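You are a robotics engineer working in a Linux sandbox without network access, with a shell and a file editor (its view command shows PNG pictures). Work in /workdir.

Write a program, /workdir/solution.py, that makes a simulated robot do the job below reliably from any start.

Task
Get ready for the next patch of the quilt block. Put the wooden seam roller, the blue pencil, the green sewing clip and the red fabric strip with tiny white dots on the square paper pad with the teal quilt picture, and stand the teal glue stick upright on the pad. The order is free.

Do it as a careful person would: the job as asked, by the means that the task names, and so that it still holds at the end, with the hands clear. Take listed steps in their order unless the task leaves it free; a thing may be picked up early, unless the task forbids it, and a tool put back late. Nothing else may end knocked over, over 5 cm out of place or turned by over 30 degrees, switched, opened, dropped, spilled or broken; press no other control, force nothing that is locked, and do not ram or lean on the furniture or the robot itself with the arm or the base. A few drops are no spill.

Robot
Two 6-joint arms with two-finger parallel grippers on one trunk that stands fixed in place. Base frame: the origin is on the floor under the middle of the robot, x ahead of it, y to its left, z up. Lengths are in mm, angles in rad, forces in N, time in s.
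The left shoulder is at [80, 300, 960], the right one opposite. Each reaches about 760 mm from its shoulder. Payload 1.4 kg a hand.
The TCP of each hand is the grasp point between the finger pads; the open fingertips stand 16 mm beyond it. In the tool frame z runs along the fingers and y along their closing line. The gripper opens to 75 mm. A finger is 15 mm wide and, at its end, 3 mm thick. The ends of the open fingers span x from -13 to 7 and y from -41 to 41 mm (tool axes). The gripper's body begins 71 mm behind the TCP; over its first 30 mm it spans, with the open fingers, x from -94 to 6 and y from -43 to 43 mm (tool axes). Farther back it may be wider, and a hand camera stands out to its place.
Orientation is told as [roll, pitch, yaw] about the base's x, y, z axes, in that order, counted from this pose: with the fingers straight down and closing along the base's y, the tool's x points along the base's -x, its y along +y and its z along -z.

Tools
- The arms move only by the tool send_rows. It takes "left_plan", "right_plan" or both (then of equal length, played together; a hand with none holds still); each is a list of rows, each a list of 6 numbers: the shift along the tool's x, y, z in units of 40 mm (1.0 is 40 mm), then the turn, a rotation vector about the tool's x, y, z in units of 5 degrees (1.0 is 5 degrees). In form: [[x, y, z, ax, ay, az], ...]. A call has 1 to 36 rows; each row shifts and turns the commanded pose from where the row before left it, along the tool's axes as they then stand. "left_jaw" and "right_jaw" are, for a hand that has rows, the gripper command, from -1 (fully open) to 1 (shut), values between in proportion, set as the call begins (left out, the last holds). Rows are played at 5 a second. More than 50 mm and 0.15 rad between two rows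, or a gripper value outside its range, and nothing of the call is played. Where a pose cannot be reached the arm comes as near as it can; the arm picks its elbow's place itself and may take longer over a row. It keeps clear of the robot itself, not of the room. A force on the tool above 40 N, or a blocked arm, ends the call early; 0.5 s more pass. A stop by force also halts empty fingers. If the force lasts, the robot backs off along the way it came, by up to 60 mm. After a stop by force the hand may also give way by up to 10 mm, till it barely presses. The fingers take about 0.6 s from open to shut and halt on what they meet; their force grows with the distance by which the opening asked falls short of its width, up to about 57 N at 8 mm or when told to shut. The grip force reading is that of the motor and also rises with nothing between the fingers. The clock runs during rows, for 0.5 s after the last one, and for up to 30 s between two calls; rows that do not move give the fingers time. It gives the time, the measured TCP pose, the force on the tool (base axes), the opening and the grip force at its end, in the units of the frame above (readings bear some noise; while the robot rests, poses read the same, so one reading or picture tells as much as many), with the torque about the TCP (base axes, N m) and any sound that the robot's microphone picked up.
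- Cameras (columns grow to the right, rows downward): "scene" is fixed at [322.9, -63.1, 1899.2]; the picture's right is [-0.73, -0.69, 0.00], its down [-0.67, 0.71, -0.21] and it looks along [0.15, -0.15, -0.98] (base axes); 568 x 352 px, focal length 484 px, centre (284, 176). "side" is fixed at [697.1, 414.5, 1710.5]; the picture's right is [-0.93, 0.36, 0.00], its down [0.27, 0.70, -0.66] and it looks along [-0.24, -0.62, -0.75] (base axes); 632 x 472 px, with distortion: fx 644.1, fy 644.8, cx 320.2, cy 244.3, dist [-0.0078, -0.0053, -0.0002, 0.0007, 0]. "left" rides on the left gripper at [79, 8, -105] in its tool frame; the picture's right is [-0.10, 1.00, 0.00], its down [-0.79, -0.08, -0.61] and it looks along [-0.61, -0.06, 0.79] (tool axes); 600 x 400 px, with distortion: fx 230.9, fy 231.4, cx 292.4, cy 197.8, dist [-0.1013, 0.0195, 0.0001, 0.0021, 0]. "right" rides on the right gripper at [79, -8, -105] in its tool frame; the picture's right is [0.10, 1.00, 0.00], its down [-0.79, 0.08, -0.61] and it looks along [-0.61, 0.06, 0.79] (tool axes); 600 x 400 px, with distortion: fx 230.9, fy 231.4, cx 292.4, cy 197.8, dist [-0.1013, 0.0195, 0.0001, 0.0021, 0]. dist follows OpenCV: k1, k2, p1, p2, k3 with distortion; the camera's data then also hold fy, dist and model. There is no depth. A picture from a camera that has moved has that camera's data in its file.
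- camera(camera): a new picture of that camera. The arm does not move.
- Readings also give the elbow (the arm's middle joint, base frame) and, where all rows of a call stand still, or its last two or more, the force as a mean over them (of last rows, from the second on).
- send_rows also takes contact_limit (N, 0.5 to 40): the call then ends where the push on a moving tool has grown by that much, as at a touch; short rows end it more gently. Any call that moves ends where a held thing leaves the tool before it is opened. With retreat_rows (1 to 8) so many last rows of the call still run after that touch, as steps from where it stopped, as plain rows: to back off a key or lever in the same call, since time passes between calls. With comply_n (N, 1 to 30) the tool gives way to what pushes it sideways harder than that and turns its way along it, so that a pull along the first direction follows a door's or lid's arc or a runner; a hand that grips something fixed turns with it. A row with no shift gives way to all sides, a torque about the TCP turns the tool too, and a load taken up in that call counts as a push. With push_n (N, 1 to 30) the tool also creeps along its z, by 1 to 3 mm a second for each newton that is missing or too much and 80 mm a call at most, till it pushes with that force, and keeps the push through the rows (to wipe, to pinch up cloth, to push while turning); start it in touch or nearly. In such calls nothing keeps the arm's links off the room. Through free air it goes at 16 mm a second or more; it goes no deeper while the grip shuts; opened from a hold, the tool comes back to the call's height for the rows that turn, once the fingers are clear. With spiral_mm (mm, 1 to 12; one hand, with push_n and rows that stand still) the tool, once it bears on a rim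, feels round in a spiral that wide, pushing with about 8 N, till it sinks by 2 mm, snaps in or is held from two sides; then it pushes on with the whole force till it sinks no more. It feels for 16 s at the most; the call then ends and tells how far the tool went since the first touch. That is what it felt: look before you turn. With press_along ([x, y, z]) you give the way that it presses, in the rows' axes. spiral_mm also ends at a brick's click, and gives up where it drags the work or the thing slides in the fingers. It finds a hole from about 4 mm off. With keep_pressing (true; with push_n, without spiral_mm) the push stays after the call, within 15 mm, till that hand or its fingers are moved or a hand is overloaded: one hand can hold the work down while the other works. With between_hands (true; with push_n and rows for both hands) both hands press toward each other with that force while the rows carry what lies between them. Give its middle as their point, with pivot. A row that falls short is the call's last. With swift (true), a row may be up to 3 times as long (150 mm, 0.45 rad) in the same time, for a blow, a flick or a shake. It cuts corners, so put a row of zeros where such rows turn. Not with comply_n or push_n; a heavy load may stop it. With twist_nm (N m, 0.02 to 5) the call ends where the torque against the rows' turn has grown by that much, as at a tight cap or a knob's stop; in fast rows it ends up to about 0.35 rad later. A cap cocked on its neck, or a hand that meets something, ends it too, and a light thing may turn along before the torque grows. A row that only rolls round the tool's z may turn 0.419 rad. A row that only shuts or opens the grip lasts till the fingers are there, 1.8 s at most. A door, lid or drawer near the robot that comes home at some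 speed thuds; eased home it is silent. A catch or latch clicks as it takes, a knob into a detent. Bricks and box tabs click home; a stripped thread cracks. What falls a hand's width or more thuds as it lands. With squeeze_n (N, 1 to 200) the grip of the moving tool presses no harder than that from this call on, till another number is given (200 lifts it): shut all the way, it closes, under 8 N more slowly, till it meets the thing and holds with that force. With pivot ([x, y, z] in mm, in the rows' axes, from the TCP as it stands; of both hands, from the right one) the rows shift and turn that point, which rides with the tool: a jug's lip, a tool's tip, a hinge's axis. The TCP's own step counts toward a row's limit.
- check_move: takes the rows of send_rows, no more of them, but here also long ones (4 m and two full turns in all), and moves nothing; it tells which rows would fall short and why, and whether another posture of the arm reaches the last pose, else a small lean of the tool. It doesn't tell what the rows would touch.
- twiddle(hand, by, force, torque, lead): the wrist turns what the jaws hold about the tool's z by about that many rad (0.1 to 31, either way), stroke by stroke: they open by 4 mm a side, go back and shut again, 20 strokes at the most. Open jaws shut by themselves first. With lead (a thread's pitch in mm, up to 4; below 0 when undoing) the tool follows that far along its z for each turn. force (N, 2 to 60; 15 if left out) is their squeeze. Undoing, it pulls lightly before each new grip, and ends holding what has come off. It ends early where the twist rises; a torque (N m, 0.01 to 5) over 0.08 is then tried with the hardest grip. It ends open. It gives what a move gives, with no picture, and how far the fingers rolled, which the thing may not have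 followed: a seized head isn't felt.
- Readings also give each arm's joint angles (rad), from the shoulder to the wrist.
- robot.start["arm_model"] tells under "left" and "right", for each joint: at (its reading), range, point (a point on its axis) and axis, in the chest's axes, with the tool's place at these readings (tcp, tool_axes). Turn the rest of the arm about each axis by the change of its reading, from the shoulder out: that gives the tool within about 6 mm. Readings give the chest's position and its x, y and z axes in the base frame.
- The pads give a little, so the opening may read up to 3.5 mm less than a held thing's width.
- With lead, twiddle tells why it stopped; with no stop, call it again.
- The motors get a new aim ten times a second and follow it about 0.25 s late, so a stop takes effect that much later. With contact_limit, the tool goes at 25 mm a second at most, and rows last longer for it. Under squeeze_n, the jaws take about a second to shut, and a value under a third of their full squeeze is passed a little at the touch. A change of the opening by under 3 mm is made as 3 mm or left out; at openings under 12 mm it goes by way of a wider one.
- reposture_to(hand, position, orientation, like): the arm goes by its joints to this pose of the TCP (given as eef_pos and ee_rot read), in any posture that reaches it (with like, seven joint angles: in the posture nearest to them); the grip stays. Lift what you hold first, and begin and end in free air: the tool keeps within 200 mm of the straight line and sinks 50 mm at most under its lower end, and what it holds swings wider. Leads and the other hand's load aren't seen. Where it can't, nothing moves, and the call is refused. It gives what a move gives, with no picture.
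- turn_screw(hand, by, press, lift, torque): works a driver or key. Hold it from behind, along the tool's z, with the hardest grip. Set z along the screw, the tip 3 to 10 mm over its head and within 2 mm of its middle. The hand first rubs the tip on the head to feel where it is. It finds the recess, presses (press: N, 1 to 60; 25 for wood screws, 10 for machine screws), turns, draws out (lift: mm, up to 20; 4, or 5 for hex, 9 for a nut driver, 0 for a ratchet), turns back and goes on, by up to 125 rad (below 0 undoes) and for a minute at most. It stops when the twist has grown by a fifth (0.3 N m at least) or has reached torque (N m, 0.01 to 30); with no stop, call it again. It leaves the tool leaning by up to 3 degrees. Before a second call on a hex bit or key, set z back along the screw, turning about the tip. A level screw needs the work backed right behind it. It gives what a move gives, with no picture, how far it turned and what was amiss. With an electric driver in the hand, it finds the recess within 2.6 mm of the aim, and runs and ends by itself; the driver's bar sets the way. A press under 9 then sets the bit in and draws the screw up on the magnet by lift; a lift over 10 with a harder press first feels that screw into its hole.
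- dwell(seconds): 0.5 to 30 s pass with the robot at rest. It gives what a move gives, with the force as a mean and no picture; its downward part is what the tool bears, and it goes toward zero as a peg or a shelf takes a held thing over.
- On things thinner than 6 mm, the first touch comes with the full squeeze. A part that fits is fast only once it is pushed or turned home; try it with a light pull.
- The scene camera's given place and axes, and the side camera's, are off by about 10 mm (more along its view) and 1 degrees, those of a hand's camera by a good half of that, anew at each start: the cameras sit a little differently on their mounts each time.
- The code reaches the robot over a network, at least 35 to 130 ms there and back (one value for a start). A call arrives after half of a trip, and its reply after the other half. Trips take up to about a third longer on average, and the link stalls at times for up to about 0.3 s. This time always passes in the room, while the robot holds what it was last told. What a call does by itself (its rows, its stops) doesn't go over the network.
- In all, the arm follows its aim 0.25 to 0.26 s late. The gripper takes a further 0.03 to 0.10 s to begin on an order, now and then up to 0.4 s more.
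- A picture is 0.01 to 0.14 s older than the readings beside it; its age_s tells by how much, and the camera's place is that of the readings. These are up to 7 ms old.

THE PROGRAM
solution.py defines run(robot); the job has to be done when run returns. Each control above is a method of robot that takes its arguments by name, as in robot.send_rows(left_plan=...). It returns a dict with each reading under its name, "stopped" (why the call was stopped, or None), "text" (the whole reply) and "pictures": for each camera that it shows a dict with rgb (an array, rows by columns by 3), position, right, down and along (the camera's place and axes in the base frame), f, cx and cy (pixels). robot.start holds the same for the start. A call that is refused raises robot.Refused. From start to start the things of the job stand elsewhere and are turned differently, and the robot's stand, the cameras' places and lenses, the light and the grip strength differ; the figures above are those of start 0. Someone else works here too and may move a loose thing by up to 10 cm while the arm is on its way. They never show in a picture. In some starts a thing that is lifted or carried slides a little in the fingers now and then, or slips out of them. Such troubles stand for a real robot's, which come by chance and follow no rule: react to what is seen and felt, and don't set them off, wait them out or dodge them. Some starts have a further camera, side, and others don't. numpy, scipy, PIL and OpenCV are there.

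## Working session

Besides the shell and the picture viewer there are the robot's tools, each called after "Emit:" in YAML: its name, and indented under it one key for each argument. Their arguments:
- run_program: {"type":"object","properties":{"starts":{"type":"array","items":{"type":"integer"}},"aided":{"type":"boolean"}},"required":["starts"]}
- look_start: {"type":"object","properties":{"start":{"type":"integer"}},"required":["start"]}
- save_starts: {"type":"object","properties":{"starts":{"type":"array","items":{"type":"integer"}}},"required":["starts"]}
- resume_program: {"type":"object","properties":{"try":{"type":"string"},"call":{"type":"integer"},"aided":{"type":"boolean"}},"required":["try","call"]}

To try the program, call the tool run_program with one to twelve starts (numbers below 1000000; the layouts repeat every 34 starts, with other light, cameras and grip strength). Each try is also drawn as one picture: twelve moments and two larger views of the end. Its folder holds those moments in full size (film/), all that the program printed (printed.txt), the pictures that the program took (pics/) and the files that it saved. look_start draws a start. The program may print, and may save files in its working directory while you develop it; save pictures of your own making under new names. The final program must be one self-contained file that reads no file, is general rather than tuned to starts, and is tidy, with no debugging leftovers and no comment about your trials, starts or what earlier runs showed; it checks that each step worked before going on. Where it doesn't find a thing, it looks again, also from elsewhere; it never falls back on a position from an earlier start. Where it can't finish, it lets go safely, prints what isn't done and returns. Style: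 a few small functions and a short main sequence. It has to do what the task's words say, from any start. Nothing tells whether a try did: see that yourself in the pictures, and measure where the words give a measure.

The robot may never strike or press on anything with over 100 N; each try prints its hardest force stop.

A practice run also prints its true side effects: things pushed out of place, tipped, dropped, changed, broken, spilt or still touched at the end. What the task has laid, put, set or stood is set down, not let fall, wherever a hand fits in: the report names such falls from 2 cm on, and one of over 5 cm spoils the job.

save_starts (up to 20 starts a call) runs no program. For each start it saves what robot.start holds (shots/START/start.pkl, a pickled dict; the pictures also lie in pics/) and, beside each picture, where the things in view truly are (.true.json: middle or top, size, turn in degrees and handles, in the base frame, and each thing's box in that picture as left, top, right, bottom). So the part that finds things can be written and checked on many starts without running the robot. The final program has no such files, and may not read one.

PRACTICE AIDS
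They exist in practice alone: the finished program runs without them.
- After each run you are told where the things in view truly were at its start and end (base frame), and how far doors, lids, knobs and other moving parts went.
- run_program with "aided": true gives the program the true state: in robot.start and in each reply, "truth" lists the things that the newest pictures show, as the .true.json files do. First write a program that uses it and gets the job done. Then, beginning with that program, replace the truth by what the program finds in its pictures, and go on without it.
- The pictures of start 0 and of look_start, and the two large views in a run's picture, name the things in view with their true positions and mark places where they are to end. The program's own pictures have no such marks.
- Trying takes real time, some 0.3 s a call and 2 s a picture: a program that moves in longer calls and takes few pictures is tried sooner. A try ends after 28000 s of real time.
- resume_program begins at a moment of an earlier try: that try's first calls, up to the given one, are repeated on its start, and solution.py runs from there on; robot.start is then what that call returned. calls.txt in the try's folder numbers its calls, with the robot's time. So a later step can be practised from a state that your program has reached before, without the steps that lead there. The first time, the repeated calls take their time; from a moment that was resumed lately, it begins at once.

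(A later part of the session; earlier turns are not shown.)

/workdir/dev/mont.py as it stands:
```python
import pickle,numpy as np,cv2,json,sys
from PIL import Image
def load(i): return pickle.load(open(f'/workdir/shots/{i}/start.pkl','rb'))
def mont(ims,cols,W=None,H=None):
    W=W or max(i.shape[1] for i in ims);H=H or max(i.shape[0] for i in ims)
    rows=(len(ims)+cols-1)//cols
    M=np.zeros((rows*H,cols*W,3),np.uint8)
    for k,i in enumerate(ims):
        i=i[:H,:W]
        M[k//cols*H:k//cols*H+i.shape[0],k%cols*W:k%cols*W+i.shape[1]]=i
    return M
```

```bash
cd /workdir/dev; cat p_arm.py p_plan.py
```

```text
# ---------------------------------------------------------------- moving an arm

TRAVEL = 1045.0                                 # height of the TCP that clears the glue stick
PARKED = np.array([1.0, 0.1, 1.45, 1.25, 0, 0])
WIDE = 75.0


def glide(base, start, end, step):
    """Poses from start to end that swing about the shoulder and ease in and out, at most step apart."""
    ends = []
    for place, axes in start, end:
        offset = place[:2] - base[:2]
        bearing = np.arctan2(offset[1], offset[0])
        angles = Rotation.from_matrix(turn(2, -bearing) @ axes @ FINGERS_DOWN).as_euler("ZYX")
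        ends.append(np.r_[bearing, np.linalg.norm(offset), place[2], angles])
    change = ends[1] - ends[0]
    length = max(np.linalg.norm(change[:3] * [max(ends[0][1], ends[1][1]), 1, 1]),
                 300 * np.linalg.norm([change[0] + change[3], change[4], change[5]]))
    share = (1 - np.cos(np.linspace(0, np.pi, int(length / step * np.pi / 2) + 2)[1:])) / 2
    bearing, out, z, heading, pitch, lean = (ends[0] + share[:, None] * change).T
    return at_height(base[:2] + unit(bearing) * out[:, None], z), tool_axes(bearing + heading, -pitch, lean)


def raised(pose, height):
    return pose[0] + height * UP, pose[1]


class Arm:
    """One arm. Its poses are in the table frame: the readings, put right by the errors measured."""

    def __init__(self, robot, side):
        self.robot, self.side = robot, side
        points = robot.start["arm_model"][side]["point"]
        self.read_base = np.array(robot.start["chest position"]) + [*points[0][:2], points[1][2]]
        self.errors = np.zeros(15)              # of the joints, the shoulder's place and the camera's mount
        self.read(robot.start)
        self.aim = self.reading
        camera = View.of(robot.start["pictures"][side])
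        place, axes = forward(self.read_base, self.reading)
        self.camera = replace(camera, place=(camera.place - place) @ axes, axes=axes.T @ camera.axes)

    def read(self, reply):
        axes = Rotation.from_euler("xyz", reply[self.side + "_ee_rot"]).as_matrix() @ FINGERS_DOWN
        self.reading = inverse(self.read_base, np.array(reply[self.side + "_eef_pos"], float), axes)
        self.opening = reply[self.side + "_grip_width"]

    @property
    def base(self):
        return self.read_base + self.errors[6:9]

    @property
    def pose(self):
        return self.pose_at(self.reading)

    def pose_at(self, joints):
        return forward(self.base, joints + self.errors[:6])

    def joints_for(self, pose):
        return inverse(self.base, *pose) - self.errors[:6]

    def view(self, rgb, joints, errors):
        place, axes = forward(self.read_base + errors[6:9], joints + errors[:6])
        camera = self.camera.nudged(errors[9:])
        return replace(camera, rgb=rgb, place=place + axes @ camera.place, axes=axes @ camera.axes)

    def look(self):
        return self.view(photo(self.robot, self.side).rgb, self.reading, self.errors)

    def rows_for(self, path):
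        """The rows for a path of joint angles, with long steps halved."""
        joints = np.array([self.aim, *path])
        while True:
            places, axes = forward(self.read_base, joints)
            shifts = np.einsum("ni,nij->nj", np.diff(places, axis=0), axes[:-1])
            turns = rotvec(np.swapaxes(axes[:-1], 1, 2) @ axes[1:])
            long = np.flatnonzero((np.linalg.norm(shifts, axis=1) > 48) | (np.linalg.norm(turns, axis=1) > 0.14))
            if not len(long):
                return np.c_[shifts / 40, np.degrees(turns) / 5]
            joints = np.insert(joints, long + 1, (joints[long] + joints[long + 1]) / 2, 0)

    def play(self, path, opening=None):
        """Follows a path of joint angles; False if the robot stopped on the way."""
        rows = self.rows_for(path)
        jaw = {} if opening is None else {self.side + "_jaw": 1 - 2 * opening / WIDE}
        for part in np.array_split(rows, (len(rows) + 35) // 36):
            try:
                reply = self.robot.send_rows(**{self.side + "_plan": part.tolist()}, **jaw)
                self.read(reply)
            except self.robot.Refused:
                reply = None
            if not reply or reply["stopped"] or "out of reach" in reply["text"]:
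                self.aim = self.reading
                return False
        self.aim = path[-1]
        return True

    def nearest_joints(self, places, axes):
        """Joint angles for poses. Where the arm would run out of reach, the fingers point farther outward."""
        offsets = places - self.base
        bearing = turn(2, np.arctan2(offsets[:, 1], offsets[:, 0]))[:, None]
        swings = bearing @ turn(1, -rad(np.arange(50))) @ np.swapaxes(bearing, -1, -2)
        joints = self.joints_for((places[:, None], swings @ axes[:, None]))
        beyond = np.maximum(JOINT_LOW[2] - joints[..., 2], joints[..., 3] - JOINT_HIGH[3]).clip(0)
        joints = joints[np.arange(len(joints)), beyond.argmin(1)]
        excess = joints[:, 2] - np.clip(joints[:, 2], JOINT_LOW[2], JOINT_HIGH[2])
        return np.clip(joints + excess[:, None] * [0, 0.5, -1, 0.5, 0, 0], JOINT_LOW, JOINT_HIGH)

    def move(self, pose, step=30, opening=None):
        """Goes to a pose, or as near to it as the joints allow."""
        path = self.nearest_joints(*glide(self.base, self.pose_at(self.aim), pose, step))
        return self.play([*path, path[-1]], opening)

    def hop(self, pose, opening=None):
        """Goes to a pose; by way of travel height unless it is close by."""
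        if np.linalg.norm((pose[0] - self.pose[0])[:2]) > 20:
            self.rise()
            if not self.move((np.r_[pose[0][:2], TRAVEL], pose[1]), opening=opening):
                return False
        return pose[0][2] > TRAVEL - 5 or self.move(pose, step=20, opening=opening)

    def shift(self, offset, twist=(0, 0, 0), step=10):
        place, axes = self.pose_at(self.aim)
        return self.move((place + offset, spin(twist) @ axes), step=step)

    def settle(self, pose):
        """Takes out what the soft joints leave between the tool and a pose."""
        for _ in range(3):
            miss, twist = pose[0] - self.pose[0], rotvec(pose[1] @ self.pose[1].T)
            off = max(np.linalg.norm(miss) / 1.5, np.linalg.norm(twist) / rad(1))
            if not 1 < off < 25 or not self.shift(miss, twist):
                break

    def lag(self):
        return self.pose[0][2] - self.pose_at(self.aim)[0][2]

    def touch_down(self, pose, press):
        """Lowers the tool to a pose, and on till it lags by press more than in free air: a light touch."""
        self.move(raised(pose, 22), step=10)
        free = self.lag()
        self.settle(raised(pose, 8))
        free, depth = max(free, self.lag()), self.pose[0][2] - pose[0][2] + press
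        for _ in range(4):
            if depth < 1.5 or not self.shift(-depth * UP, step=5):
                break
            depth = press + free - self.lag()

    def grip(self, opening):
        self.play([self.aim] * 6, opening)

    def rise(self):
        place, axes = self.pose_at(self.aim)
        if place[2] < TRAVEL - 20:
            self.move((np.r_[place[:2], TRAVEL - 10], axes), step=20)

    def park(self):
        """Swings the open hand aside, out of the scene camera's way."""
        parked = PARKED * [np.sign(self.base[1]), 1, 1, 1, 1, 1]
        for _ in range(3):
            if abs(self.reading - parked).max() < 0.08:
                break
            self.rise()
            self.move(self.pose_at(parked), step=40, opening=WIDE)
            if abs(self.reading - parked).max() >= 0.08:
                self.aim = self.reading


def photo(robot, camera):
    return View.of(robot.camera(camera=camera)["pictures"][camera])


def lookouts(arm, target, count):
    """Unlike poses, high over the table, from which the hand camera sees a spot short of the fingers."""
    bearing = np.arctan2(*(target - arm.base[:2])[::-1])
    heading, tilt, lean, short, aside = (values.ravel() for values in np.meshgrid(
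        bearing + rad(np.arange(-75, 76, 25)), rad([0, 10, 20, 30]), rad([-12, 0, 12]),
        np.arange(-40, 330, 30.0), [-60.0, 0, 60]))
    axes = tool_axes(heading, tilt, lean)
    place = at_height(target - unit(bearing) * short[:, None] + unit(bearing + np.pi / 2) * aside[:, None], TRAVEL)
    joints = arm.joints_for((place, axes))
    pixel = arm.camera.pixels(np.einsum("ni,nij->nj", [*target, TABLE] - place, axes))
    joints = joints[(joint_room(joints) > 0) & (place[:, 0] < 560) & (abs(pixel - [295, 115]) < [150, 45]).all(1)]
    chosen = []
    while len(chosen) < min(count, len(joints)):
        apart = np.linalg.norm((joints[:, None] - (chosen or [joints.mean(0)])) * [1, 1, 1, 1, 1.5, 0.7], axis=2).min(1)
        chosen.append(joints[apart.argmax() if chosen else apart.argmin()])
    return [arm.pose_at(joints) for joints in chosen]


# ---------------------------------------------------------------- measuring an arm's errors

ERROR_SIZES = np.r_[rad([1.5, 2.5, 2.5, 3, 2, 2]), 25, 25, 4, 8, 8, 8, rad([0.7] * 3)]
STRAY_SIZES = np.repeat([1.0, rad(0.2)], 3)


def find_fingertips(pictures, camera):
    """Pixels of the two open fingertips: what stays dark in all pictures is the hand."""
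    bright = cv2.GaussianBlur(np.max([rgb.max(-1) for rgb in pictures], 0), (0, 0), 0.6)
    tips = []
    for u, v in camera.pixels(FINGERTIPS).astype(int):
        patch = cv2.resize(bright[v - 50:v + 60, u - 50:u + 50], None, fx=4, fy=4, interpolation=cv2.INTER_CUBIC)
        dark = patch <= 0.4 * np.percentile(patch, 70) + 0.6 * np.percentile(patch, 3)
        _, labels, stats, _ = cv2.connectedComponentsWithStats(dark.astype(np.uint8))
        rows, columns = np.nonzero(labels == 1 + stats[1:, 4].argmax())
        tip = np.array([columns[rows < rows.min() + 4].mean(), rows.min()])
        tips.append((tip + 0.5) / 4 - 0.5 + [u - 50, v - 50])
    return np.array(tips)


def sight_pad(view, pad):
    """The view with its camera moved to about where the pad's print says that it is, or None."""
    tries = [view.nudged(np.array([0, 0, 0, a, b, 0])) for a, b in product(rad([-5, 0, 5]), repeat=2)]
    matches = [match_cover(v, pad.middle - 90, pad.middle + 90, pad.yaw + rad([-4, 0, 4])) for v in tries]
    best = 0.8, None
    for i in np.argsort([-score for score, _ in matches])[:2]:
        seen = matches[i][1]
        back = turn(2, pad.yaw - seen.yaw)
        guess = replace(view, place=back @ (view.place - [*seen.middle, 0]) + [*pad.middle, 0],
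                        axes=back @ tries[i].axes)
        best = max(best, align_cover(guess, pad), key=itemgetter(0))
    return best[1]


def fit_errors(arm, pad, sightings, tips):
    """Sets the arm's errors so that they explain where the camera sees the print and the fingertips.

    Each posture may stray a little from them. Gives the share of the print's edges that then fit.
    """
    def views(x):
        return [arm.view(seen.rgb, joints, x[:15] * ERROR_SIZES).nudged(stray * STRAY_SIZES)
                for (joints, seen), stray in zip(sightings, x[15:].reshape(-1, 6))]

    def misfit(x, pad_misfits, scale):
        off_tips = arm.camera.nudged((x[:15] * ERROR_SIZES)[9:]).pixels(FINGERTIPS) - tips
        return np.r_[x, np.arcsinh(off_tips.ravel() / 0.8) * 2,
                     np.arcsinh(np.concatenate([f(view) for f, view in zip(pad_misfits, views(x))]) / scale) * 0.7]

    marks = at_height(pad.outward(EDGE_POINTS[::12]), PAD_TOP)
    misfits = [lambda view, seen=seen: (view.pixels(marks) - seen.pixels(marks)).ravel() for _, seen in sightings]
    x = least_squares(misfit, np.zeros(15 + 6 * len(sightings)), args=(misfits, 2), max_nfev=15).x
    for reach in 4, 3, 2:
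        misfits = [edge_misfit(view, pad, reach) for view in views(x)]
        x = least_squares(misfit, x, args=(misfits, reach / 4), max_nfev=8).x
    arm.errors = x[:15] * ERROR_SIZES
    return np.median([(abs(f(view)) < 0.7).sum() for f, view in zip(misfits, views(x))]) / len(EDGE_POINTS)


def calibrate(arm, pad):
    """Looks at the bare pad from several postures to learn the arm's errors; False if they do not fit."""
    sightings = []
    for pose in lookouts(arm, pad.middle, 10):
        if len(sightings) < 6 and arm.move(pose, step=40, opening=WIDE):
            seen = sight_pad(arm.look(), pad)
            sightings += [(arm.reading, seen)] if seen else []
    if len(sightings) < 3:
        return False
    return fit_errors(arm, pad, sightings, find_fingertips([seen.rgb for _, seen in sightings], arm.camera)) > 0.45


# ---------------------------------------------------------------- planning a move

LOWEST_TIP, PAD_MIDDLE = np.array([7.0, 0.0, 16.0]), np.array([0.0, 0.0, 4.0])
BULK = np.array([[79, 0, -105, 18], [-72, -20, -92, 23], [-72, 20, -92, 23], [-15, 0, -100, 35]], float)
OUT_OF_REACH = 1000.0


def hand_balls(opening):
    """The fingers, the camera and the gripper's body, in the tool's axes."""
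    finger = np.array([[2, 1, 11, 5], [-2, 4, -6, 8], [-4, 9, -28, 12], [-5, 12, -55, 15]]) + [0, opening / 2, 0, 0]
    return np.r_[finger, finger * [1, -1, 1, 1], BULK]


@dataclass
class Hold:
    """A thing's origin and axes in the tool's axes; with arrays it stands for many ways to hold it."""
    origin: np.ndarray
    axes: np.ndarray

    def tool_pose(self, thing):
        axes = thing.axes @ np.swapaxes(self.axes, -1, -2)
        return thing.place - (axes @ self.origin[..., None])[..., 0], axes

    def __getitem__(self, index):
        return Hold(self.origin[index], self.axes[index])


@dataclass
class Move:
    arm: Arm
    thing: Thing
    skew: float         # the fingers come down turned by this much, and bring the thing into line
    hold: Hold
    goal: Thing


def holds(thing):
    """Ways to hold a thing across its length, and what each costs."""
    toppled = thing.kind is GLUE and not thing.upright
    tilts = np.arange(-35 if toppled else 0, 61 if thing.upright else 51, 5)
    side, tilt, lean = (values.ravel() for values in np.meshgrid(
        [0] if thing.upright else [0, 180], tilts, [0] if thing.kind is GLUE else [-9, 0, 9]))
    tool = tool_axes(rad(side), rad(tilt), rad(lean))
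    origin = np.broadcast_to(PAD_MIDDLE if thing.upright else LOWEST_TIP + thing.kind.rest * tool[:, 2] * [1, 0, 1],
                             (len(tool), 3))
    return Hold(origin, np.swapaxes(tool, 1, 2) @ replace(thing, yaw=0.0).axes), ((tilt - 12) / 25) ** 2 + abs(lean) / 6


def crowding(room, wanted):
    """A cost that grows as some room falls short of what is wanted."""
    return 20 * np.maximum(1 - room / wanted, 0) ** 2


def reach_costs(arm, hold, things, obstacles):
    """The cost of each hold (rows) at each pose of a thing (columns), by the room of the joints and the hand."""
    place, axes = hold[:, None].tool_pose(things)
    room = np.minimum(*(joint_room(arm.joints_for(raised((place, axes), height))) for height in (0, 40)))
    costs, within = np.full(room.shape, OUT_OF_REACH), room > 0.02
    balls = carried(hand_balls(things.kind.opening), place[within], axes[within])
    over_table = (balls[:, -len(BULK):, 2] - BULK[:, 3]).min(1) - PAD_TOP
    costs[within] = (0.1 * crowding(room[within], 0.25) + crowding(gap(balls, obstacles), 8)
                     + crowding(over_table, 8) + OUT_OF_REACH * (over_table < 0))
    return costs


def grip_cost(job, move, thing):
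    """The cost of a move's hold on its thing in another pose."""
    poses = replace(thing, xy=thing.xy[None], yaw=np.array([thing.yaw]))
    return reach_costs(move.arm, move.hold[None], poses, job.obstacles(thing)).item()


def spots_on_pad(kind, pad, random):
    """A sample of the poses in which a thing is wholly on the pad, and what each costs."""
    u, v, angle = (values.ravel() for values in np.meshgrid(*[np.arange(-81, 82, 4.5)] * 2, np.arange(0, 360, 15)))
    spots = Thing(kind, pad.outward(np.c_[u, v]), pad.yaw + rad(angle), kind is GLUE, PAD_TOP)
    spots = spots[random.permutation(np.flatnonzero(spots.margin(pad) > 5))[:500]]
    return spots, 0.4 * crowding(spots.margin(pad), 18) + crowding(pad.margin(spots.xy), 36)


def spots_on_table(thing, scene, pad, random):
    """A sample of poses beside the pad where the scene camera sees bare table."""
    spots = Thing(thing.kind, random.uniform((320, -400), (540, 400), (2500, 2)), random.uniform(-np.pi, np.pi, 2500),
                  thing.upright)
    around = spots.balls()[:, :, None, :2] + 30 * unit(np.arange(6) * np.pi / 3)
    shade = scene.colours(at_height(around.reshape(len(around), -1, 2), TABLE)).min(-1)
    bare = (shade > 0.75 * np.median(shade)).all(1) & (pad.margin(around) < 0).all((1, 2))
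    return spots[np.flatnonzero(bare)[:500]]


def moves_to(thing, goals, arms, obstacles):
    """The cost of bringing a thing straight to each goal, and a function that gives that move."""
    hold, hold_costs = holds(thing)
    skews = np.arange(-180, 180, 10) if thing.upright else np.arange(-24, 25, 8)
    skewed = replace(thing, xy=np.tile(thing.xy, (len(skews), 1)), yaw=thing.yaw + rad(skews))
    picks = np.array([reach_costs(arm, hold, skewed, obstacles) for arm in arms]) + (not thing.upright) * (skews / 9) ** 2
    arm_hold_costs = picks.min(2) + hold_costs
    usable = [np.flatnonzero(costs < min(OUT_OF_REACH, costs.min() + 8)) for costs in arm_hold_costs]
    ways = [(a, h) for a in range(len(arms)) for h in usable[a]]
    costs = np.vstack([arm_hold_costs[a, usable[a], None] + reach_costs(arm, hold[usable[a]], goals, obstacles)
                       for a, arm in enumerate(arms)] + [np.full(len(goals.xy), 2 * OUT_OF_REACH)])

    def move(index):
        a, h = ways[costs[:, index].argmin()]
        return Move(arms[a], thing, rad(skews[picks[a, h].argmin()]), hold[h], goals[index])

    return costs.min(0) + crowding(gap(goals.balls(), obstacles), 12), move


def onward_costs(thing, spots, goals, arms, obstacles):
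    """The cost of taking a thing on from each spot to the best goal."""
    hold, hold_costs = holds(thing)
    there, onward = (np.vstack([reach_costs(arm, hold, poses, obstacles) for arm in arms]) for poses in (spots, goals))
    there += np.tile(hold_costs, len(arms))[:, None]
    return (there + onward.min(1)[:, None]).min(0)


def share_out(options, random):
    """Picks one spot for each thing, all cheap and clear of each other; options are (spots, costs)."""
    balls, best = [spots.balls() for spots, _ in options], (np.inf, None)
    for _ in range(12):
        chosen, totals = {}, {}
        for i in [*random.permutation(len(options))] * 3:
            others = np.vstack([np.zeros((0, 4))] + [balls[j][k] for j, k in chosen.items() if j != i])
            costs = options[i][1] + 0.5 * crowding(gap(balls[i] * [1, 1, 0, 1], others), 20)
            chosen[i] = (costs + (i not in chosen) * random.uniform(0, 3, len(costs))).argmin()
            totals[i] = costs[chosen[i]]
        best = min(best, (sum(totals.values()), chosen), key=itemgetter(0))
    return best[1]


def plan(job, todo):
    """A move for the first thing to do that leaves room for the rest: onto the pad, or else within reach of it."""
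    options, movers = [], []
    for i, thing in enumerate(todo):
        goals, costs = spots_on_pad(thing.kind, job.pad, job.random)
        direct, move = moves_to(thing, goals, job.ready, job.obstacles(*todo[:i + 1]))
        options.append((goals, costs + direct * (direct.min() < OUT_OF_REACH)))
        movers.append((direct, move))
    (direct, move), (goals, _) = movers[0], options[0]
    index = share_out(options, job.random)[0]
    if direct[index] < OUT_OF_REACH:
        return move(index)
    thing, obstacles = todo[0], job.obstacles(todo[0])
    spots = spots_on_table(thing, job.scene, job.pad, job.random)
    costs, move = moves_to(thing, spots, job.ready, obstacles)
    costs += onward_costs(thing, spots, goals, job.ready, obstacles)
    return move(costs.argmin()) if len(costs) and costs.min() < OUT_OF_REACH else None
```

```bash
cd /workdir/dev; cat p_main.py; cat dbg.py; cat f1.py; cat ed.py lib.py
```

```text
# ---------------------------------------------------------------- the job

class Job:
    """The robot, and what is known of the table."""

    def __init__(self, robot):
        self.robot, self.random = robot, np.random.default_rng(0)
        self.arms = [Arm(robot, "left"), Arm(robot, "right")]
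        self.ready = []                         # the arms whose errors are known
        self.scene = self.pad = None
        self.things = dict.fromkeys(KINDS)
        self.missed = set()                     # the kinds of things that the fingers have shut beside

    def obstacles(self, *but):
        kinds = [thing.kind for thing in but]
        return np.vstack([np.zeros((0, 4))] + [t.balls() for t in self.things.values() if t and t.kind not in kinds])

    def park(self):
        for arm in self.arms:
            arm.park()

    def done(self, kind):
        thing = self.things[kind]
        return bool(thing) and thing.upright == (kind is GLUE) and thing.margin(self.pad) > (0 if thing.upright else -8)


def find_pad(job):
    """Finds the pad, and sets the scene camera right by its print."""
    for _ in range(3):
        job.park()
        view = photo(job.robot, "scene")
        _, pad = match_cover(view, WORK_LOW, WORK_HIGH, rad(np.arange(0, 360, 6)))
        job.scene, job.pad, share = fit_cover(view, pad, (15, rad(0.3)), (100, 1))
        if share > 0.4:
            return True
    return False


def pad_now(job):
    """Takes a new scene picture, and gives the pad as it lies there."""
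    job.scene = replace(job.scene, rgb=photo(job.robot, "scene").rgb)
    _, match = match_cover(job.scene, job.pad.middle - 130, job.pad.middle + 130, rad(np.arange(0, 360, 6)))
    _, old, old_share = fit_cover(job.scene, job.pad, (0, 0), (10, 0.1))
    _, new, new_share = fit_cover(job.scene, match, (0, 0), (10, 0.1))
    return new if new_share > old_share + 0.1 else old


def follow_pad(job):
    """Keeps up with the pad, with the arms out of the way. Gives how far it has moved."""
    job.park()
    old, job.pad = job.pad, pad_now(job)
    return job.pad.apart(old)


def search(job, kind):
    """Looks for a thing with the hand cameras: where it last was, then all over the table."""
    last = job.things[kind]
    sweep = sorted(np.array(list(product((400.0, 560.0), np.arange(-450, 500, 150)))),
                   key=lambda spot: np.linalg.norm(spot - (last.xy if last else job.pad.middle)))
    for spot, count in [*([(last.xy, 3)] if last else []), *((spot, 1) for spot in sweep)]:
        arm, other = job.arms if spot[1] > 0 else job.arms[::-1]
        other.park()
        for pose in lookouts(arm, spot, count):
            arm.move(pose, step=40, opening=WIDE)
            thing = find(arm.look(), kind, last, job.pad)
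            if thing:
                return thing
    return None


def measure_arms(job):
    """Calibrates each arm, again if the fit is poor or the pad has moved meanwhile; drops one that never fits."""
    for arm in job.arms:
        for _ in range(3):
            fits = calibrate(arm, job.pad)
            if follow_pad(job) < 4 and fits:
                job.ready.append(arm)
                break
            arm.errors[:] = 0


def survey(job, doubtful):
    """Looks where the things are. Those in doubt that the scene camera does not show are searched for."""
    shifted = follow_pad(job) > 20
    for kind in KINDS:
        seen = find(job.scene, kind, job.things[kind], job.pad)
        if seen or shifted or kind in doubtful:
            job.things[kind] = seen or search(job, kind)
    job.park()


def overlook(arm, pose, thing):
    """Looks at a thing from travel height, with the hand turned as in a pose and far enough back to see all of it."""
    heading, pitch, _ = Rotation.from_matrix(pose[1] @ FINGERS_DOWN).as_euler("ZYX")
    places = at_height(pose[0][:2] - np.arange(30, 200, 15)[:, None] * unit(heading), TRAVEL)
    axes = tool_axes(np.full(len(places), heading), np.clip(-pitch, rad(12), rad(30)))
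    places, axes = arm.pose_at(arm.nearest_joints(places, axes))
    top_rows = arm.camera.pixels((thing.balls()[:, :3] - places[:, None]) @ axes)[..., 1].min(1)
    best = np.minimum(top_rows, 45).argmax()
    arm.rise()
    return arm.move((places[best], axes[best]), opening=thing.kind.opening)


def approach(job, move):
    """Comes down on a thing, looking on the way. Gives it as the fingers will turn it, or None if that fails."""
    arm, kind = move.arm, move.thing.kind
    thing = replace(move.thing, yaw=move.thing.yaw + move.skew)
    limit = grip_cost(job, move, thing) + 15
    for near in False, True, True, True:
        pose = move.hold.tool_pose(thing)
        arrived = arm.hop(raised(pose, 80 if thing.upright else 45)) if near else overlook(arm, pose, thing)
        seen = arrived and find(arm.look(), kind, job.things[kind], job.pad)
        if not seen:
            return None
        job.things[kind] = seen
        turned = 0 if seen.upright else wrap(seen.yaw + move.skew - thing.yaw, 2 * np.pi if kind is GLUE else np.pi)
        before, thing = thing, replace(seen, yaw=thing.yaw + turned)
        if thing.upright != before.upright or grip_cost(job, move, thing) > limit:
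            return None
        if near and np.linalg.norm(thing.xy - before.xy) < 16 and abs(turned) < rad(15):
            return replace(thing, xy=(thing.xy + before.xy) / 2) if thing.upright else thing
    return None


def pick(job, arm, thing, hold):
    """Shuts the fingers on a thing. Gives the hold that came of it, or None if they missed."""
    pose, (least, most) = hold.tool_pose(thing), thing.kind.width
    if thing.upright:
        arm.move(raised(pose, 4), step=12)
        arm.settle(pose)
    elif thing.kind is STRIP:
        if STRIP not in job.missed:             # a pinch on its face creases it less than one from beyond its edges
            arm.grip(32)
        arm.touch_down(pose, 12)
    else:
        arm.touch_down(pose, 4)
    arm.grip(0)
    if not least <= arm.opening <= most:
        job.missed.add(thing.kind)
        return None
    place, axes = arm.pose
    return Hold((thing.place - place) @ axes * [1, 0, 1], hold.axes)


def holding(arm, kind):
    return arm.opening > 0.4 * kind.width[0]


def carry(arm, hold, goal, obstacles):
    """Takes the held thing over its goal, as low as clears what lies on the way."""
    start, end = arm.pose, hold.tool_pose(goal)
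    load = np.r_[hand_balls(arm.opening), carried(goal.kind.balls, hold.origin, hold.axes)]
    for lift in 22, 30, 40, 55, 80, 120:
        stops = raised(start, lift + PAD_TOP - TABLE), raised(end, lift + PAD_TOP - goal.ground)
        balls = carried(load, *glide(arm.base, *stops, 20))
        if min(gap(balls, obstacles).min(), (balls[..., 2] - balls[..., 3]).min() - PAD_TOP) > 15:
            break
    return all(arm.move(stop, step) and holding(arm, goal.kind) for stop, step in zip(stops, (8, 18)))


def deliver(job, arm, thing, hold, goal):
    """Sets the held thing down at its goal; or back, if the way is blocked or the pad has gone. Gives its new pose."""
    target, obstacles = goal, job.obstacles(thing)
    if not (carry(arm, hold, goal, obstacles) and pad_now(job).apart(job.pad) < 15) and holding(arm, thing.kind):
        target = thing
        carry(arm, hold, thing, obstacles)
    place, axes = arm.pose
    below = replace(target, xy=(place + axes @ hold.origin)[:2]).on(job.pad)
    target = target if np.linalg.norm(below.xy - target.xy) < 25 else below
    if holding(arm, thing.kind):
        arm.touch_down(hold.tool_pose(target), 4)
    return target


def transfer(job, move):
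    """Does one move and looks at what came of it; False if the thing is out of sight."""
    arm, kind = move.arm, move.thing.kind
    thing = approach(job, move)
    if not thing:
        return False
    hold = pick(job, arm, thing, move.hold)
    expected = deliver(job, arm, thing, hold, move.goal) if hold else thing
    arm.grip(min(kind.opening, arm.opening + 28))
    pose = arm.pose
    arm.move(raised(pose, 55), step=10)
    overlook(arm, pose, expected)
    seen = find(arm.look(), kind, expected, job.pad)
    job.things[kind] = seen or expected
    return bool(seen)


def work(job):
    """Moves one thing after the other, till a look at all of them finds nothing left to try."""
    tries, doubtful = dict.fromkeys(KINDS, 7), KINDS
    while True:
        survey(job, doubtful)
        todo = [job.things[kind] for kind in KINDS if job.things[kind] and tries[kind] and not job.done(kind)]
        if todo:
            tries[todo[0].kind] -= 1
            move = plan(job, todo)
            doubtful = () if move and transfer(job, move) else (todo[0].kind,)
        elif doubtful == KINDS:
            return
        else:
            doubtful = KINDS


def run(robot):
    job = Job(robot)
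    if find_pad(job):
        measure_arms(job)
    if job.ready:
        work(job)
    job.park()
    left = [kind.name for kind in KINDS if not job.done(kind)]
    print("Not on the pad: " + ", ".join(left) if left else "All five things are on the pad.")


# ================= DEV ONLY
import pickle,time as _time
np.set_printoptions(precision=1,suppress=True,linewidth=220)
LOG=[];ST=dict(truth={},t=0,job=None,tp=None,pad0=None,out=open('dbg.txt','w'))
def P(*a):print('%6.1f'%ST['t'],*a,file=ST['out'],flush=True)
class Spy:
    def __init__(s,r):s.r=r;s.start=r.start;s.Refused=r.Refused;s.note(r.start)
    def note(s,o):
        if o.get('time_s') is not None:ST['t']=o['time_s']
        if o.get('truth'):
            ST['truth']={t['name']:t for t in o['truth']}
            if ST['tp'] is None and 'foundation paper pad' in ST['truth']:
                t=ST['truth']['foundation paper pad'];ST['tp']=Pad(np.array(t['centre'][:2]),rad(t['yaw']))
        return o
    def camera(s,**k):return s.note(s.r.camera(**k))
    def send_rows(s,**k):
        o=s.note(s.r.send_rows(**k));ST['reply']=o
        ex=[l for l in o['text'].split('\n') if l and not l.startswith(('left_','right_','chest','time_s','left joints','right joints'))]
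        if o['stopped'] or ex:P('   STOP',o['stopped'],ex)
        return o
def _true(kind):
    t=ST['truth'].get({'fabric strip':'dotted fabric strip'}.get(kind.name,kind.name))
    if not t or ST['tp'] is None or ST['pad0'] is None:return None
    y=rad(t.get('yaw',0))+ST['pad0'].yaw-ST['tp'].yaw;xy=ST['pad0'].outward(ST['tp'].inward(np.array(t['centre'][:2])))
    if 'own_corners' in t:
        c=np.array(t['own_corners'])[:,:2];d=c[2]+c[3]-c[0]-c[1];y=np.arctan2(d[1],d[0])+ST['pad0'].yaw-ST['tp'].yaw
    return xy+(kind is ROLLER)*10*unit(y),y,t
def _keep(tag,view,**k):
    LOG.append(dict(tag=tag,view=dict(view.__dict__,rgb=cv2.imencode('.png',view.rgb.astype(np.uint8))[1]),truth=ST['truth'],t=ST['t'],**k));return len(LOG)-1
def _wrap(name):
    def deco(f):
        g=globals()[name];globals()[name]=lambda *a,**k:f(g,*a,**k)
    return deco
def _d(t):return t and dict(t.__dict__,kind=t.kind.name)
@_wrap('find')
def _(g,view,kind,last,pad,*a):
    r=g(view,kind,last,pad,*a);sc=view.place[2]>1400;tr=_true(kind)
    i=_keep('find',view,kind=kind.name,last=_d(last),pad=pad.__dict__,true=tr,got=_d(r),scene=sc) if not sc or kind is STRIP else -1
    s='  find#%d %s %s:'%(i,'scene' if sc else 'hand',kind.name.split()[-1]);bad=r is None
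    if r:
        s+=' %s %4.0f%s c%.2f m%.0f'%(r.xy,np.degrees(wrap(r.yaw)),' up'*r.upright,contrast(evidence(view,kind,pad),r),r.margin(pad))
        if tr:
            e=(r.xy-tr[0])@turn(2,tr[1])[:2,:2];s+=' err %s %.0f'%(e,np.degrees(wrap(r.yaw-tr[1],2*np.pi if kind is ROLLER else np.pi))*(not r.upright));bad=np.linalg.norm(e)>9
    else:s+=' NONE true %s'%(tr and (tr[0],np.degrees(tr[1]).round(),tr[2]['centre'][2],tr[2].get('tilt')),)
    if bad or not sc:P(s+' <<<<'*int(bad))
    return r
@_wrap('find_pad')
def _(g,job):
    r=g(job);ST['job']=job;ST['pad0']=job.pad;P('pad',job.pad.middle,np.degrees(job.pad.yaw),r);return r
@_wrap('follow_pad')
def _(g,job):
    p=job.pad;r=g(job)
    if np.linalg.norm(job.pad.middle-p.middle)>2:P('PAD MOVED',job.pad.middle-p.middle,np.degrees(job.pad.yaw-p.yaw))
    return r
@_wrap('pad_now')
def _(g,job):
    r=g(job)
    if r.apart(job.pad)>6:P('  PAD now',r.middle-job.pad.middle,'%.0f'%r.apart(job.pad))
    return r
@_wrap('sight_pad')
def _(g,view,pad):
    r=g(view,pad);ST.setdefault('sights',[]).append('s' if r else '-')
    if not r:_keep('nosight',view,pad=pad.__dict__)
    return r
@_wrap('fit_errors')
def _(g,arm,pad,sightings,tips):
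    r=g(arm,pad,sightings,tips)
    P('cal',arm.side,''.join(ST.pop('sights')),'share %.2f'%r,'tips',abs(arm.camera.nudged(arm.errors[9:]).pixels(FINGERTIPS)-tips).max().round(1),np.degrees(arm.errors[:6]),arm.errors[6:12],np.degrees(arm.errors[12:]));return r
_pk=Arm.park
def _p(s):
    n=abs(s.reading-PARKED*[np.sign(s.base[1]),1,1,1,1,1]).max();_pk(s)
    e=s.reading-PARKED*[np.sign(s.base[1]),1,1,1,1,1]
    if n>.08 and abs(e).max()>.05:P('  PARK off',np.degrees(e))
Arm.park=_p
@_wrap('plan')
def _(g,job,todo):
    m=g(job,todo)
    if not m:P('NO PLAN',todo[0]);return m
    a=Rotation.from_matrix(m.hold.tool_pose(m.thing)[1]@FINGERS_DOWN).as_euler('ZYX',degrees=True)
    P('PLAN',m.thing.kind.name,m.arm.side,'tilt %.0f lean %.0f skew %.0f'%(-a[1],a[2],np.degrees(m.skew)),m.thing.xy,'->',m.goal.xy,'%.0f m%.0f'%(np.degrees(wrap(m.goal.yaw)),m.goal.margin(job.pad)))
    return m
_td=Arm.touch_down
def _t(s,pose,press,*a):
    r=_td(s,pose,press,*a);P('  touch err',s.pose[0]-pose[0],'lag',s.pose[0]-s.pose_at(s.aim)[0],'level %.1f'%np.degrees(s.pose[1][2,1]),'w',s.opening);return r
Arm.touch_down=_t
def _peek(tag,kind):
    if PEEK:
        a=ST['arm'];v=a.look();tr=_true(kind);a=ST['arm']
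        if tr:P('  %s TRUE'%tag,tr[0],'%.0f'%np.degrees(wrap(tr[1])),{k:tr[2][k] for k in('tilt','foot_top_z','top_z','lies_open') if k in tr[2]},'INHAND',(np.r_[tr[0],tr[2]['centre'][2]]-a.pose[0]-a.pose[1]@ST['hold'].origin)@turn(2,Rotation.from_matrix(a.pose[1]@FINGERS_DOWN).as_euler('ZYX')[0]))
        _keep(tag,v,kind=kind.name,true=_true(kind),pose=a.pose,opening=a.opening)
@_wrap('pick')
def _(g,job,arm,thing,hold):
    ST['arm']=arm;h=g(job,arm,thing,hold);P('  pick w',arm.opening,ST['reply'][arm.side+'_finger_force'],h and h.origin-hold.origin);return h
@_wrap('carry')
def _(g,arm,hold,goal,*a):
    ST['hold']=hold;r=g(arm,hold,goal,*a);P('  carried',r,'w',arm.opening,'over',arm.pose[0]-hold.tool_pose(goal)[0]);_peek('carried',goal.kind);return r
_run=run
def run(robot):
    t0=_time.time()
    try:_run(Spy(robot))
    finally:
        pickle.dump(LOG,open('log.pkl','wb'));print('sim %.0f s, real %.0f s'%(ST['t'],_time.time()-t0))
PEEK=True

# fault injection: the glue stick is let go while tilted, on its first carry
_carry=carry
def carry(arm,hold,goal,obstacles):
    if goal.kind is GLUE and not ST.get('dropped'):
        ST['dropped']=True;start,end=arm.pose,hold.tool_pose(goal)
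        rng=np.random.default_rng(int(abs(start[0][1])*10));s=rng.choice([.45,1.])
        arm.move(raised(start,38),8)
        p,R=glide(arm.base,raised(start,38),raised(end,32),5);i=int(s*(len(p)-1))
        arm.move((p[i],R[i]),18);arm.shift(np.zeros(3),R[i][:,1]*rad(-28));arm.grip(60);arm.grip(0) if 0 else None
        arm.move(raised(arm.pose,60),10);arm.grip(0);P('DROPPED at',s,p[i]);_peek('dropped',GLUE)
        return False
    return _carry(arm,hold,goal,obstacles)
def sub(f,a,b,new):
    s=open(f).read();i=s.index(a);j=s.index(b,i) if b else len(s);open(f,'w').write(s[:i]+new+s[j:])
def rep(f,a,b):
    s=open(f).read();assert a in s,a;open(f,'w').write(s.replace(a,b))
from mont import *
import time
for f in ('p_head','p_view','p_pad','p_kin','p_things','p_arm','p_plan','p_main'): exec(open(f'/workdir/dev/{f}.py').read())
np.set_printoptions(precision=2,suppress=True,linewidth=200)
def V(d): 
    d=dict(d);d['rgb']=np.asarray(d['rgb'],np.float32);return View(**d)
KN={k.name:k for k in KINDS}
def logs(run):
    import glob
    L=pickle.load(open(glob.glob(f'/workdir/runs/{run}/log.pkl')[0],'rb'))
    for l in L:
        l['view']=V(dict(l['view'],rgb=cv2.imdecode(l['view']['rgb'],1)))
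        for k in('last','got'):
            if l.get(k):l[k]=Thing(**dict(l[k],kind=KN[l[k]['kind']]))
        if l.get('pad'):l['pad']=Pad(**l['pad'])
    return L
def outline(view,thing,im=None,col=(255,0,255),z=1):
    im=cv2.resize(view.rgb.astype(np.uint8),None,fx=z,fy=z,interpolation=cv2.INTER_CUBIC) if im is None else im
    if thing:
        for p in thing.parts():cv2.polylines(im,[cv2.convexHull(np.round(((view.pixels(p)+.5)*z-.5)*16).astype(np.int32))],True,col,1,cv2.LINE_AA,4)
    return im
def zoom(view,thing,r=50,z=3,others=(),at=None):
    im=outline(view,thing,z=z)
    for o in others:outline(view,o,im,(255,255,0),z)
    u=((view.pixels(thing.place if at is None else at))*z).astype(int);im=cv2.copyMakeBorder(im,*[r*z+1000]*4,0)
    return im[u[1]+1000:u[1]+1000+2*r*z,u[0]+1000:u[0]+1000+2*r*z]
```

```bash
cd /workdir/runs; ls; for s in 16 19 0; do echo == $s; sed -n '/PLAN glue/,$p' 014_start$s/dbg.txt | cut -c1-220; done
```

```text
002_start1
003_start11
003_start16
003_start8
004_start16
005_start16
006_start16
007_start0
007_start1
007_start12
007_start19
007_start2
007_start3
007_start5
007_start7
008_start12
008_start19
008_start3
008_start7
009_start10
009_start11
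009_start12
009_start3
009_start4
009_start6
009_start8
009_start9
010_start12
010_start13
010_start14
010_start15
010_start17
010_start18
010_start3
010_start4
011_start0
011_start1
011_start12
011_start14
011_start3
012_start0
012_start1
012_start12
012_start14
012_start19
012_start3
012_start4
012_start5
012_start8
013_start0
013_start16
013_start19
013_start2
013_start5
013_start7
014_start0
014_start16
014_start19
014_start7
== 16
 306.4 PLAN glue stick right tilt 45 lean 0 skew 30 [610. -22.] -> [454.6  26.7] 14 m43
 317.6   find#21 hand stick: [609. -21.]    0 up c0.92 m-60 err [-0.6  0.5] -0
 320.5   find#22 hand stick: [610. -19.]    0 up c0.92 m-61 err [-2.7  1.5] -0
 328.7   pick w 23.0 51.7 [ 4.9 -0.   3.3]
 347.6 DROPPED at 1.0 [452.9  26.3 997.3]
 347.6   dropped TRUE [436.9  23.2] -79 {'tilt': 90, 'foot_top_z': [902.0, 937.0]} INHAND [ -27.1    2.1 -122.1]
 355.3   find#24 hand stick: [430.8  17.9] -173 c0.90 m9 err [ 4. -7.] 86
 363.1   find#-1 scene stick: [428.7  18.6] -173 c0.79 m7 err [ 2.9 -8.9] 86 <<<<
 363.1 PLAN glue stick right tilt 25 lean 0 skew 0 [428.7  18.6] -> [454.2  13.1] -31 m56
 373.2   find#26 hand stick: [429.7  18.8] -174 c0.88 m8 err [ 2.9 -7.9] 85
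 376.6   find#27 hand stick: [429.5  19.8] -170 c0.91 m8 err [ 1.9 -7.9] 88
 383.6   touch err [2.2 3.  2.4] lag [-0.3  1.   9.7] level 0.6 w 65.0
 385.6   pick w 22.9 51.7 [ 4.1 -0.   0.5]
 406.2   carried True w 22.7 over [-0.6 -1.3 32.3]
 406.2   carried TRUE [453.8  12. ] 24 {'tilt': 1, 'foot_top_z': [937.0, 1017.0]} INHAND [ -0.1  -0.3 -11.9]
 414.5   touch err [ 1.9  4.1 21.4] lag [ 0.8  3.4 60.8] level -1.9 w 22.7
 426.1   find#29 hand stick: [468.5  25.6]  -31 up c0.87 m44 err [ 2.4 -1.6] -0
 436.2   PAD now [11.9 14.2] 20
 436.2 PAD MOVED [11.9 14.2] -2.9083129310611397
== 19
 380.1 PLAN glue stick left tilt 35 lean 0 skew -10 [632. 229.] -> [493.3 203.8] -48 m38
 387.8   find#31 hand stick: [631. 229.]    0 up c0.92 m-101 err [1.5 0.7] 0
 390.3   find#32 hand stick: [633. 228.]    0 up c0.92 m-103 err [2.5 2.7] 0
 397.5   pick w 22.7 56.1 [ 1.4  0.  -0.5]
 416.5 DROPPED at 1.0 [492.7 204.5 992.4]
 416.5   dropped TRUE [495.5 218.4] -138 {'tilt': 84, 'foot_top_z': [902.0, 945.0]} INHAND [  -9.9   11.6 -112.1]
 423.6   find#34 hand stick: [495.  220.5]  128 c0.88 m17 err [-1.1 -1.9] 85
 429.1 PLAN glue stick left tilt 30 lean -0 skew 16 [492.  223.3] -> [486.2 193. ] 57 m32
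 436.1   find#36 hand stick: [493.7 218.5]  124 c0.92 m21 err [ 1.2 -1.3] 82
 439.4   find#37 hand stick: [492.3 218.9]  121 c0.89 m21 err [ 2.  -2.5] 79
 445.0   touch err [0.3 0.1 1. ] lag [1.2 1.6 6.3] level 0.4 w 65.0
 447.2   pick w 22.7 56.3 [1.1 0.  0.5]
 462.4   carried True w 22.7 over [ 0.7  1.9 21.8]
 462.4   carried TRUE [486.  192.2] -177 {'tilt': 5, 'foot_top_z': [932.0, 1015.0]} INHAND [ 2.8  0.8 -4.4]
 468.9   touch err [-1.  -0.7  6.4] lag [-1.2  1.8 11. ] level -0.6 w 22.7
 479.8   find#39 hand stick: [483.4 199.7]   57 up c0.91 m40 err [-0.1 -1.6] 0
 489.3   PAD now [-4.1  5. ] 9
 489.3 PAD MOVED [-4.1  5. ] -1.2296089211672356
== 0
 360.4 PLAN glue stick right tilt 50 lean 0 skew 0 [ 673. -132.] -> [513.3 -87.9] 76 m43
 370.4   find#30 hand stick: [ 680. -133.]    0 up c0.91 m-66 err [1.4 7.5] 0
 373.0   find#31 hand stick: [ 680. -134.]    0 up c0.91 m-66 err [2.4 7.5] 0
 380.8   pick w 22.5 57.4 [0.7 0.  1. ]
 402.9 DROPPED at 1.0 [512.5 -91.2 992.5]
 402.9   dropped TRUE [518.8 -92.1] -6 {'tilt': 90, 'foot_top_z': [902.0, 937.0]} INHAND [  -8.2   -7.8 -114.6]
 410.6   find#33 hand stick: [517.9 -99.2]  -95 c0.87 m17 err [-0.2 -7.2] -89
 417.1   find#-1 scene stick: [ 514.6 -100.9]  -94 c0.88 m18 err [-3.3 -9.2] -88 <<<<
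 417.1 PLAN glue stick right tilt 40 lean 0 skew -24 [ 514.6 -100.9] -> [ 528.4 -186.5] -44 m16
 424.9   find#35 hand stick: [ 518.7 -100.2]  -97 c0.87 m18 err [ 0.7 -8. ] 89
 428.5   find#36 hand stick: [518.9 -98.2]  -95 c0.84 m16 err [ 0.7 -6. ] -89
 434.9   touch err [5.2 2.1 2. ] lag [ 5.3  4.1 14.5] level -0.5 w 65.0
 437.1   pick w 22.8 57.0 [ 5.6  0.  -2.3]
 453.1   carried True w 22.8 over [ 0.6 -0.1 45.3]
 453.1   carried TRUE [ 529.3 -184.9] 5 {'tilt': 1, 'foot_top_z': [953.0, 1033.0]} INHAND [ 1.  -1.5 -8.9]
 460.4   touch err [4.6 0.5 9.1] lag [ 7.9  2.8 19.1] level -2.3 w 22.8
 461.8    STOP None ["right hand out of reach, approached as far as the arm can: row 1 (row 1: the arm can't take that pose from this posture; short by 0.0 mm and 0.087 rad)"]
 469.4   find#38 hand stick: [ 539.7 -186.4]  -44 up c0.88 m16 err [ 1.2 -4.7] -0
 480.5   find#-1 scene clip: NONE true (array([ 557.4, -192.5]), np.float64(256.0), 911.0, 0) <<<<
 480.5   find#-1 scene clip: NONE true (array([ 557.4, -192.5]), np.float64(256.0), 911.0, 0) <<<<
 485.7   find#41 hand clip: [ 554.3 -199.3]   35 c0.85 m3 err [ 7.4 -1.4] -40
```

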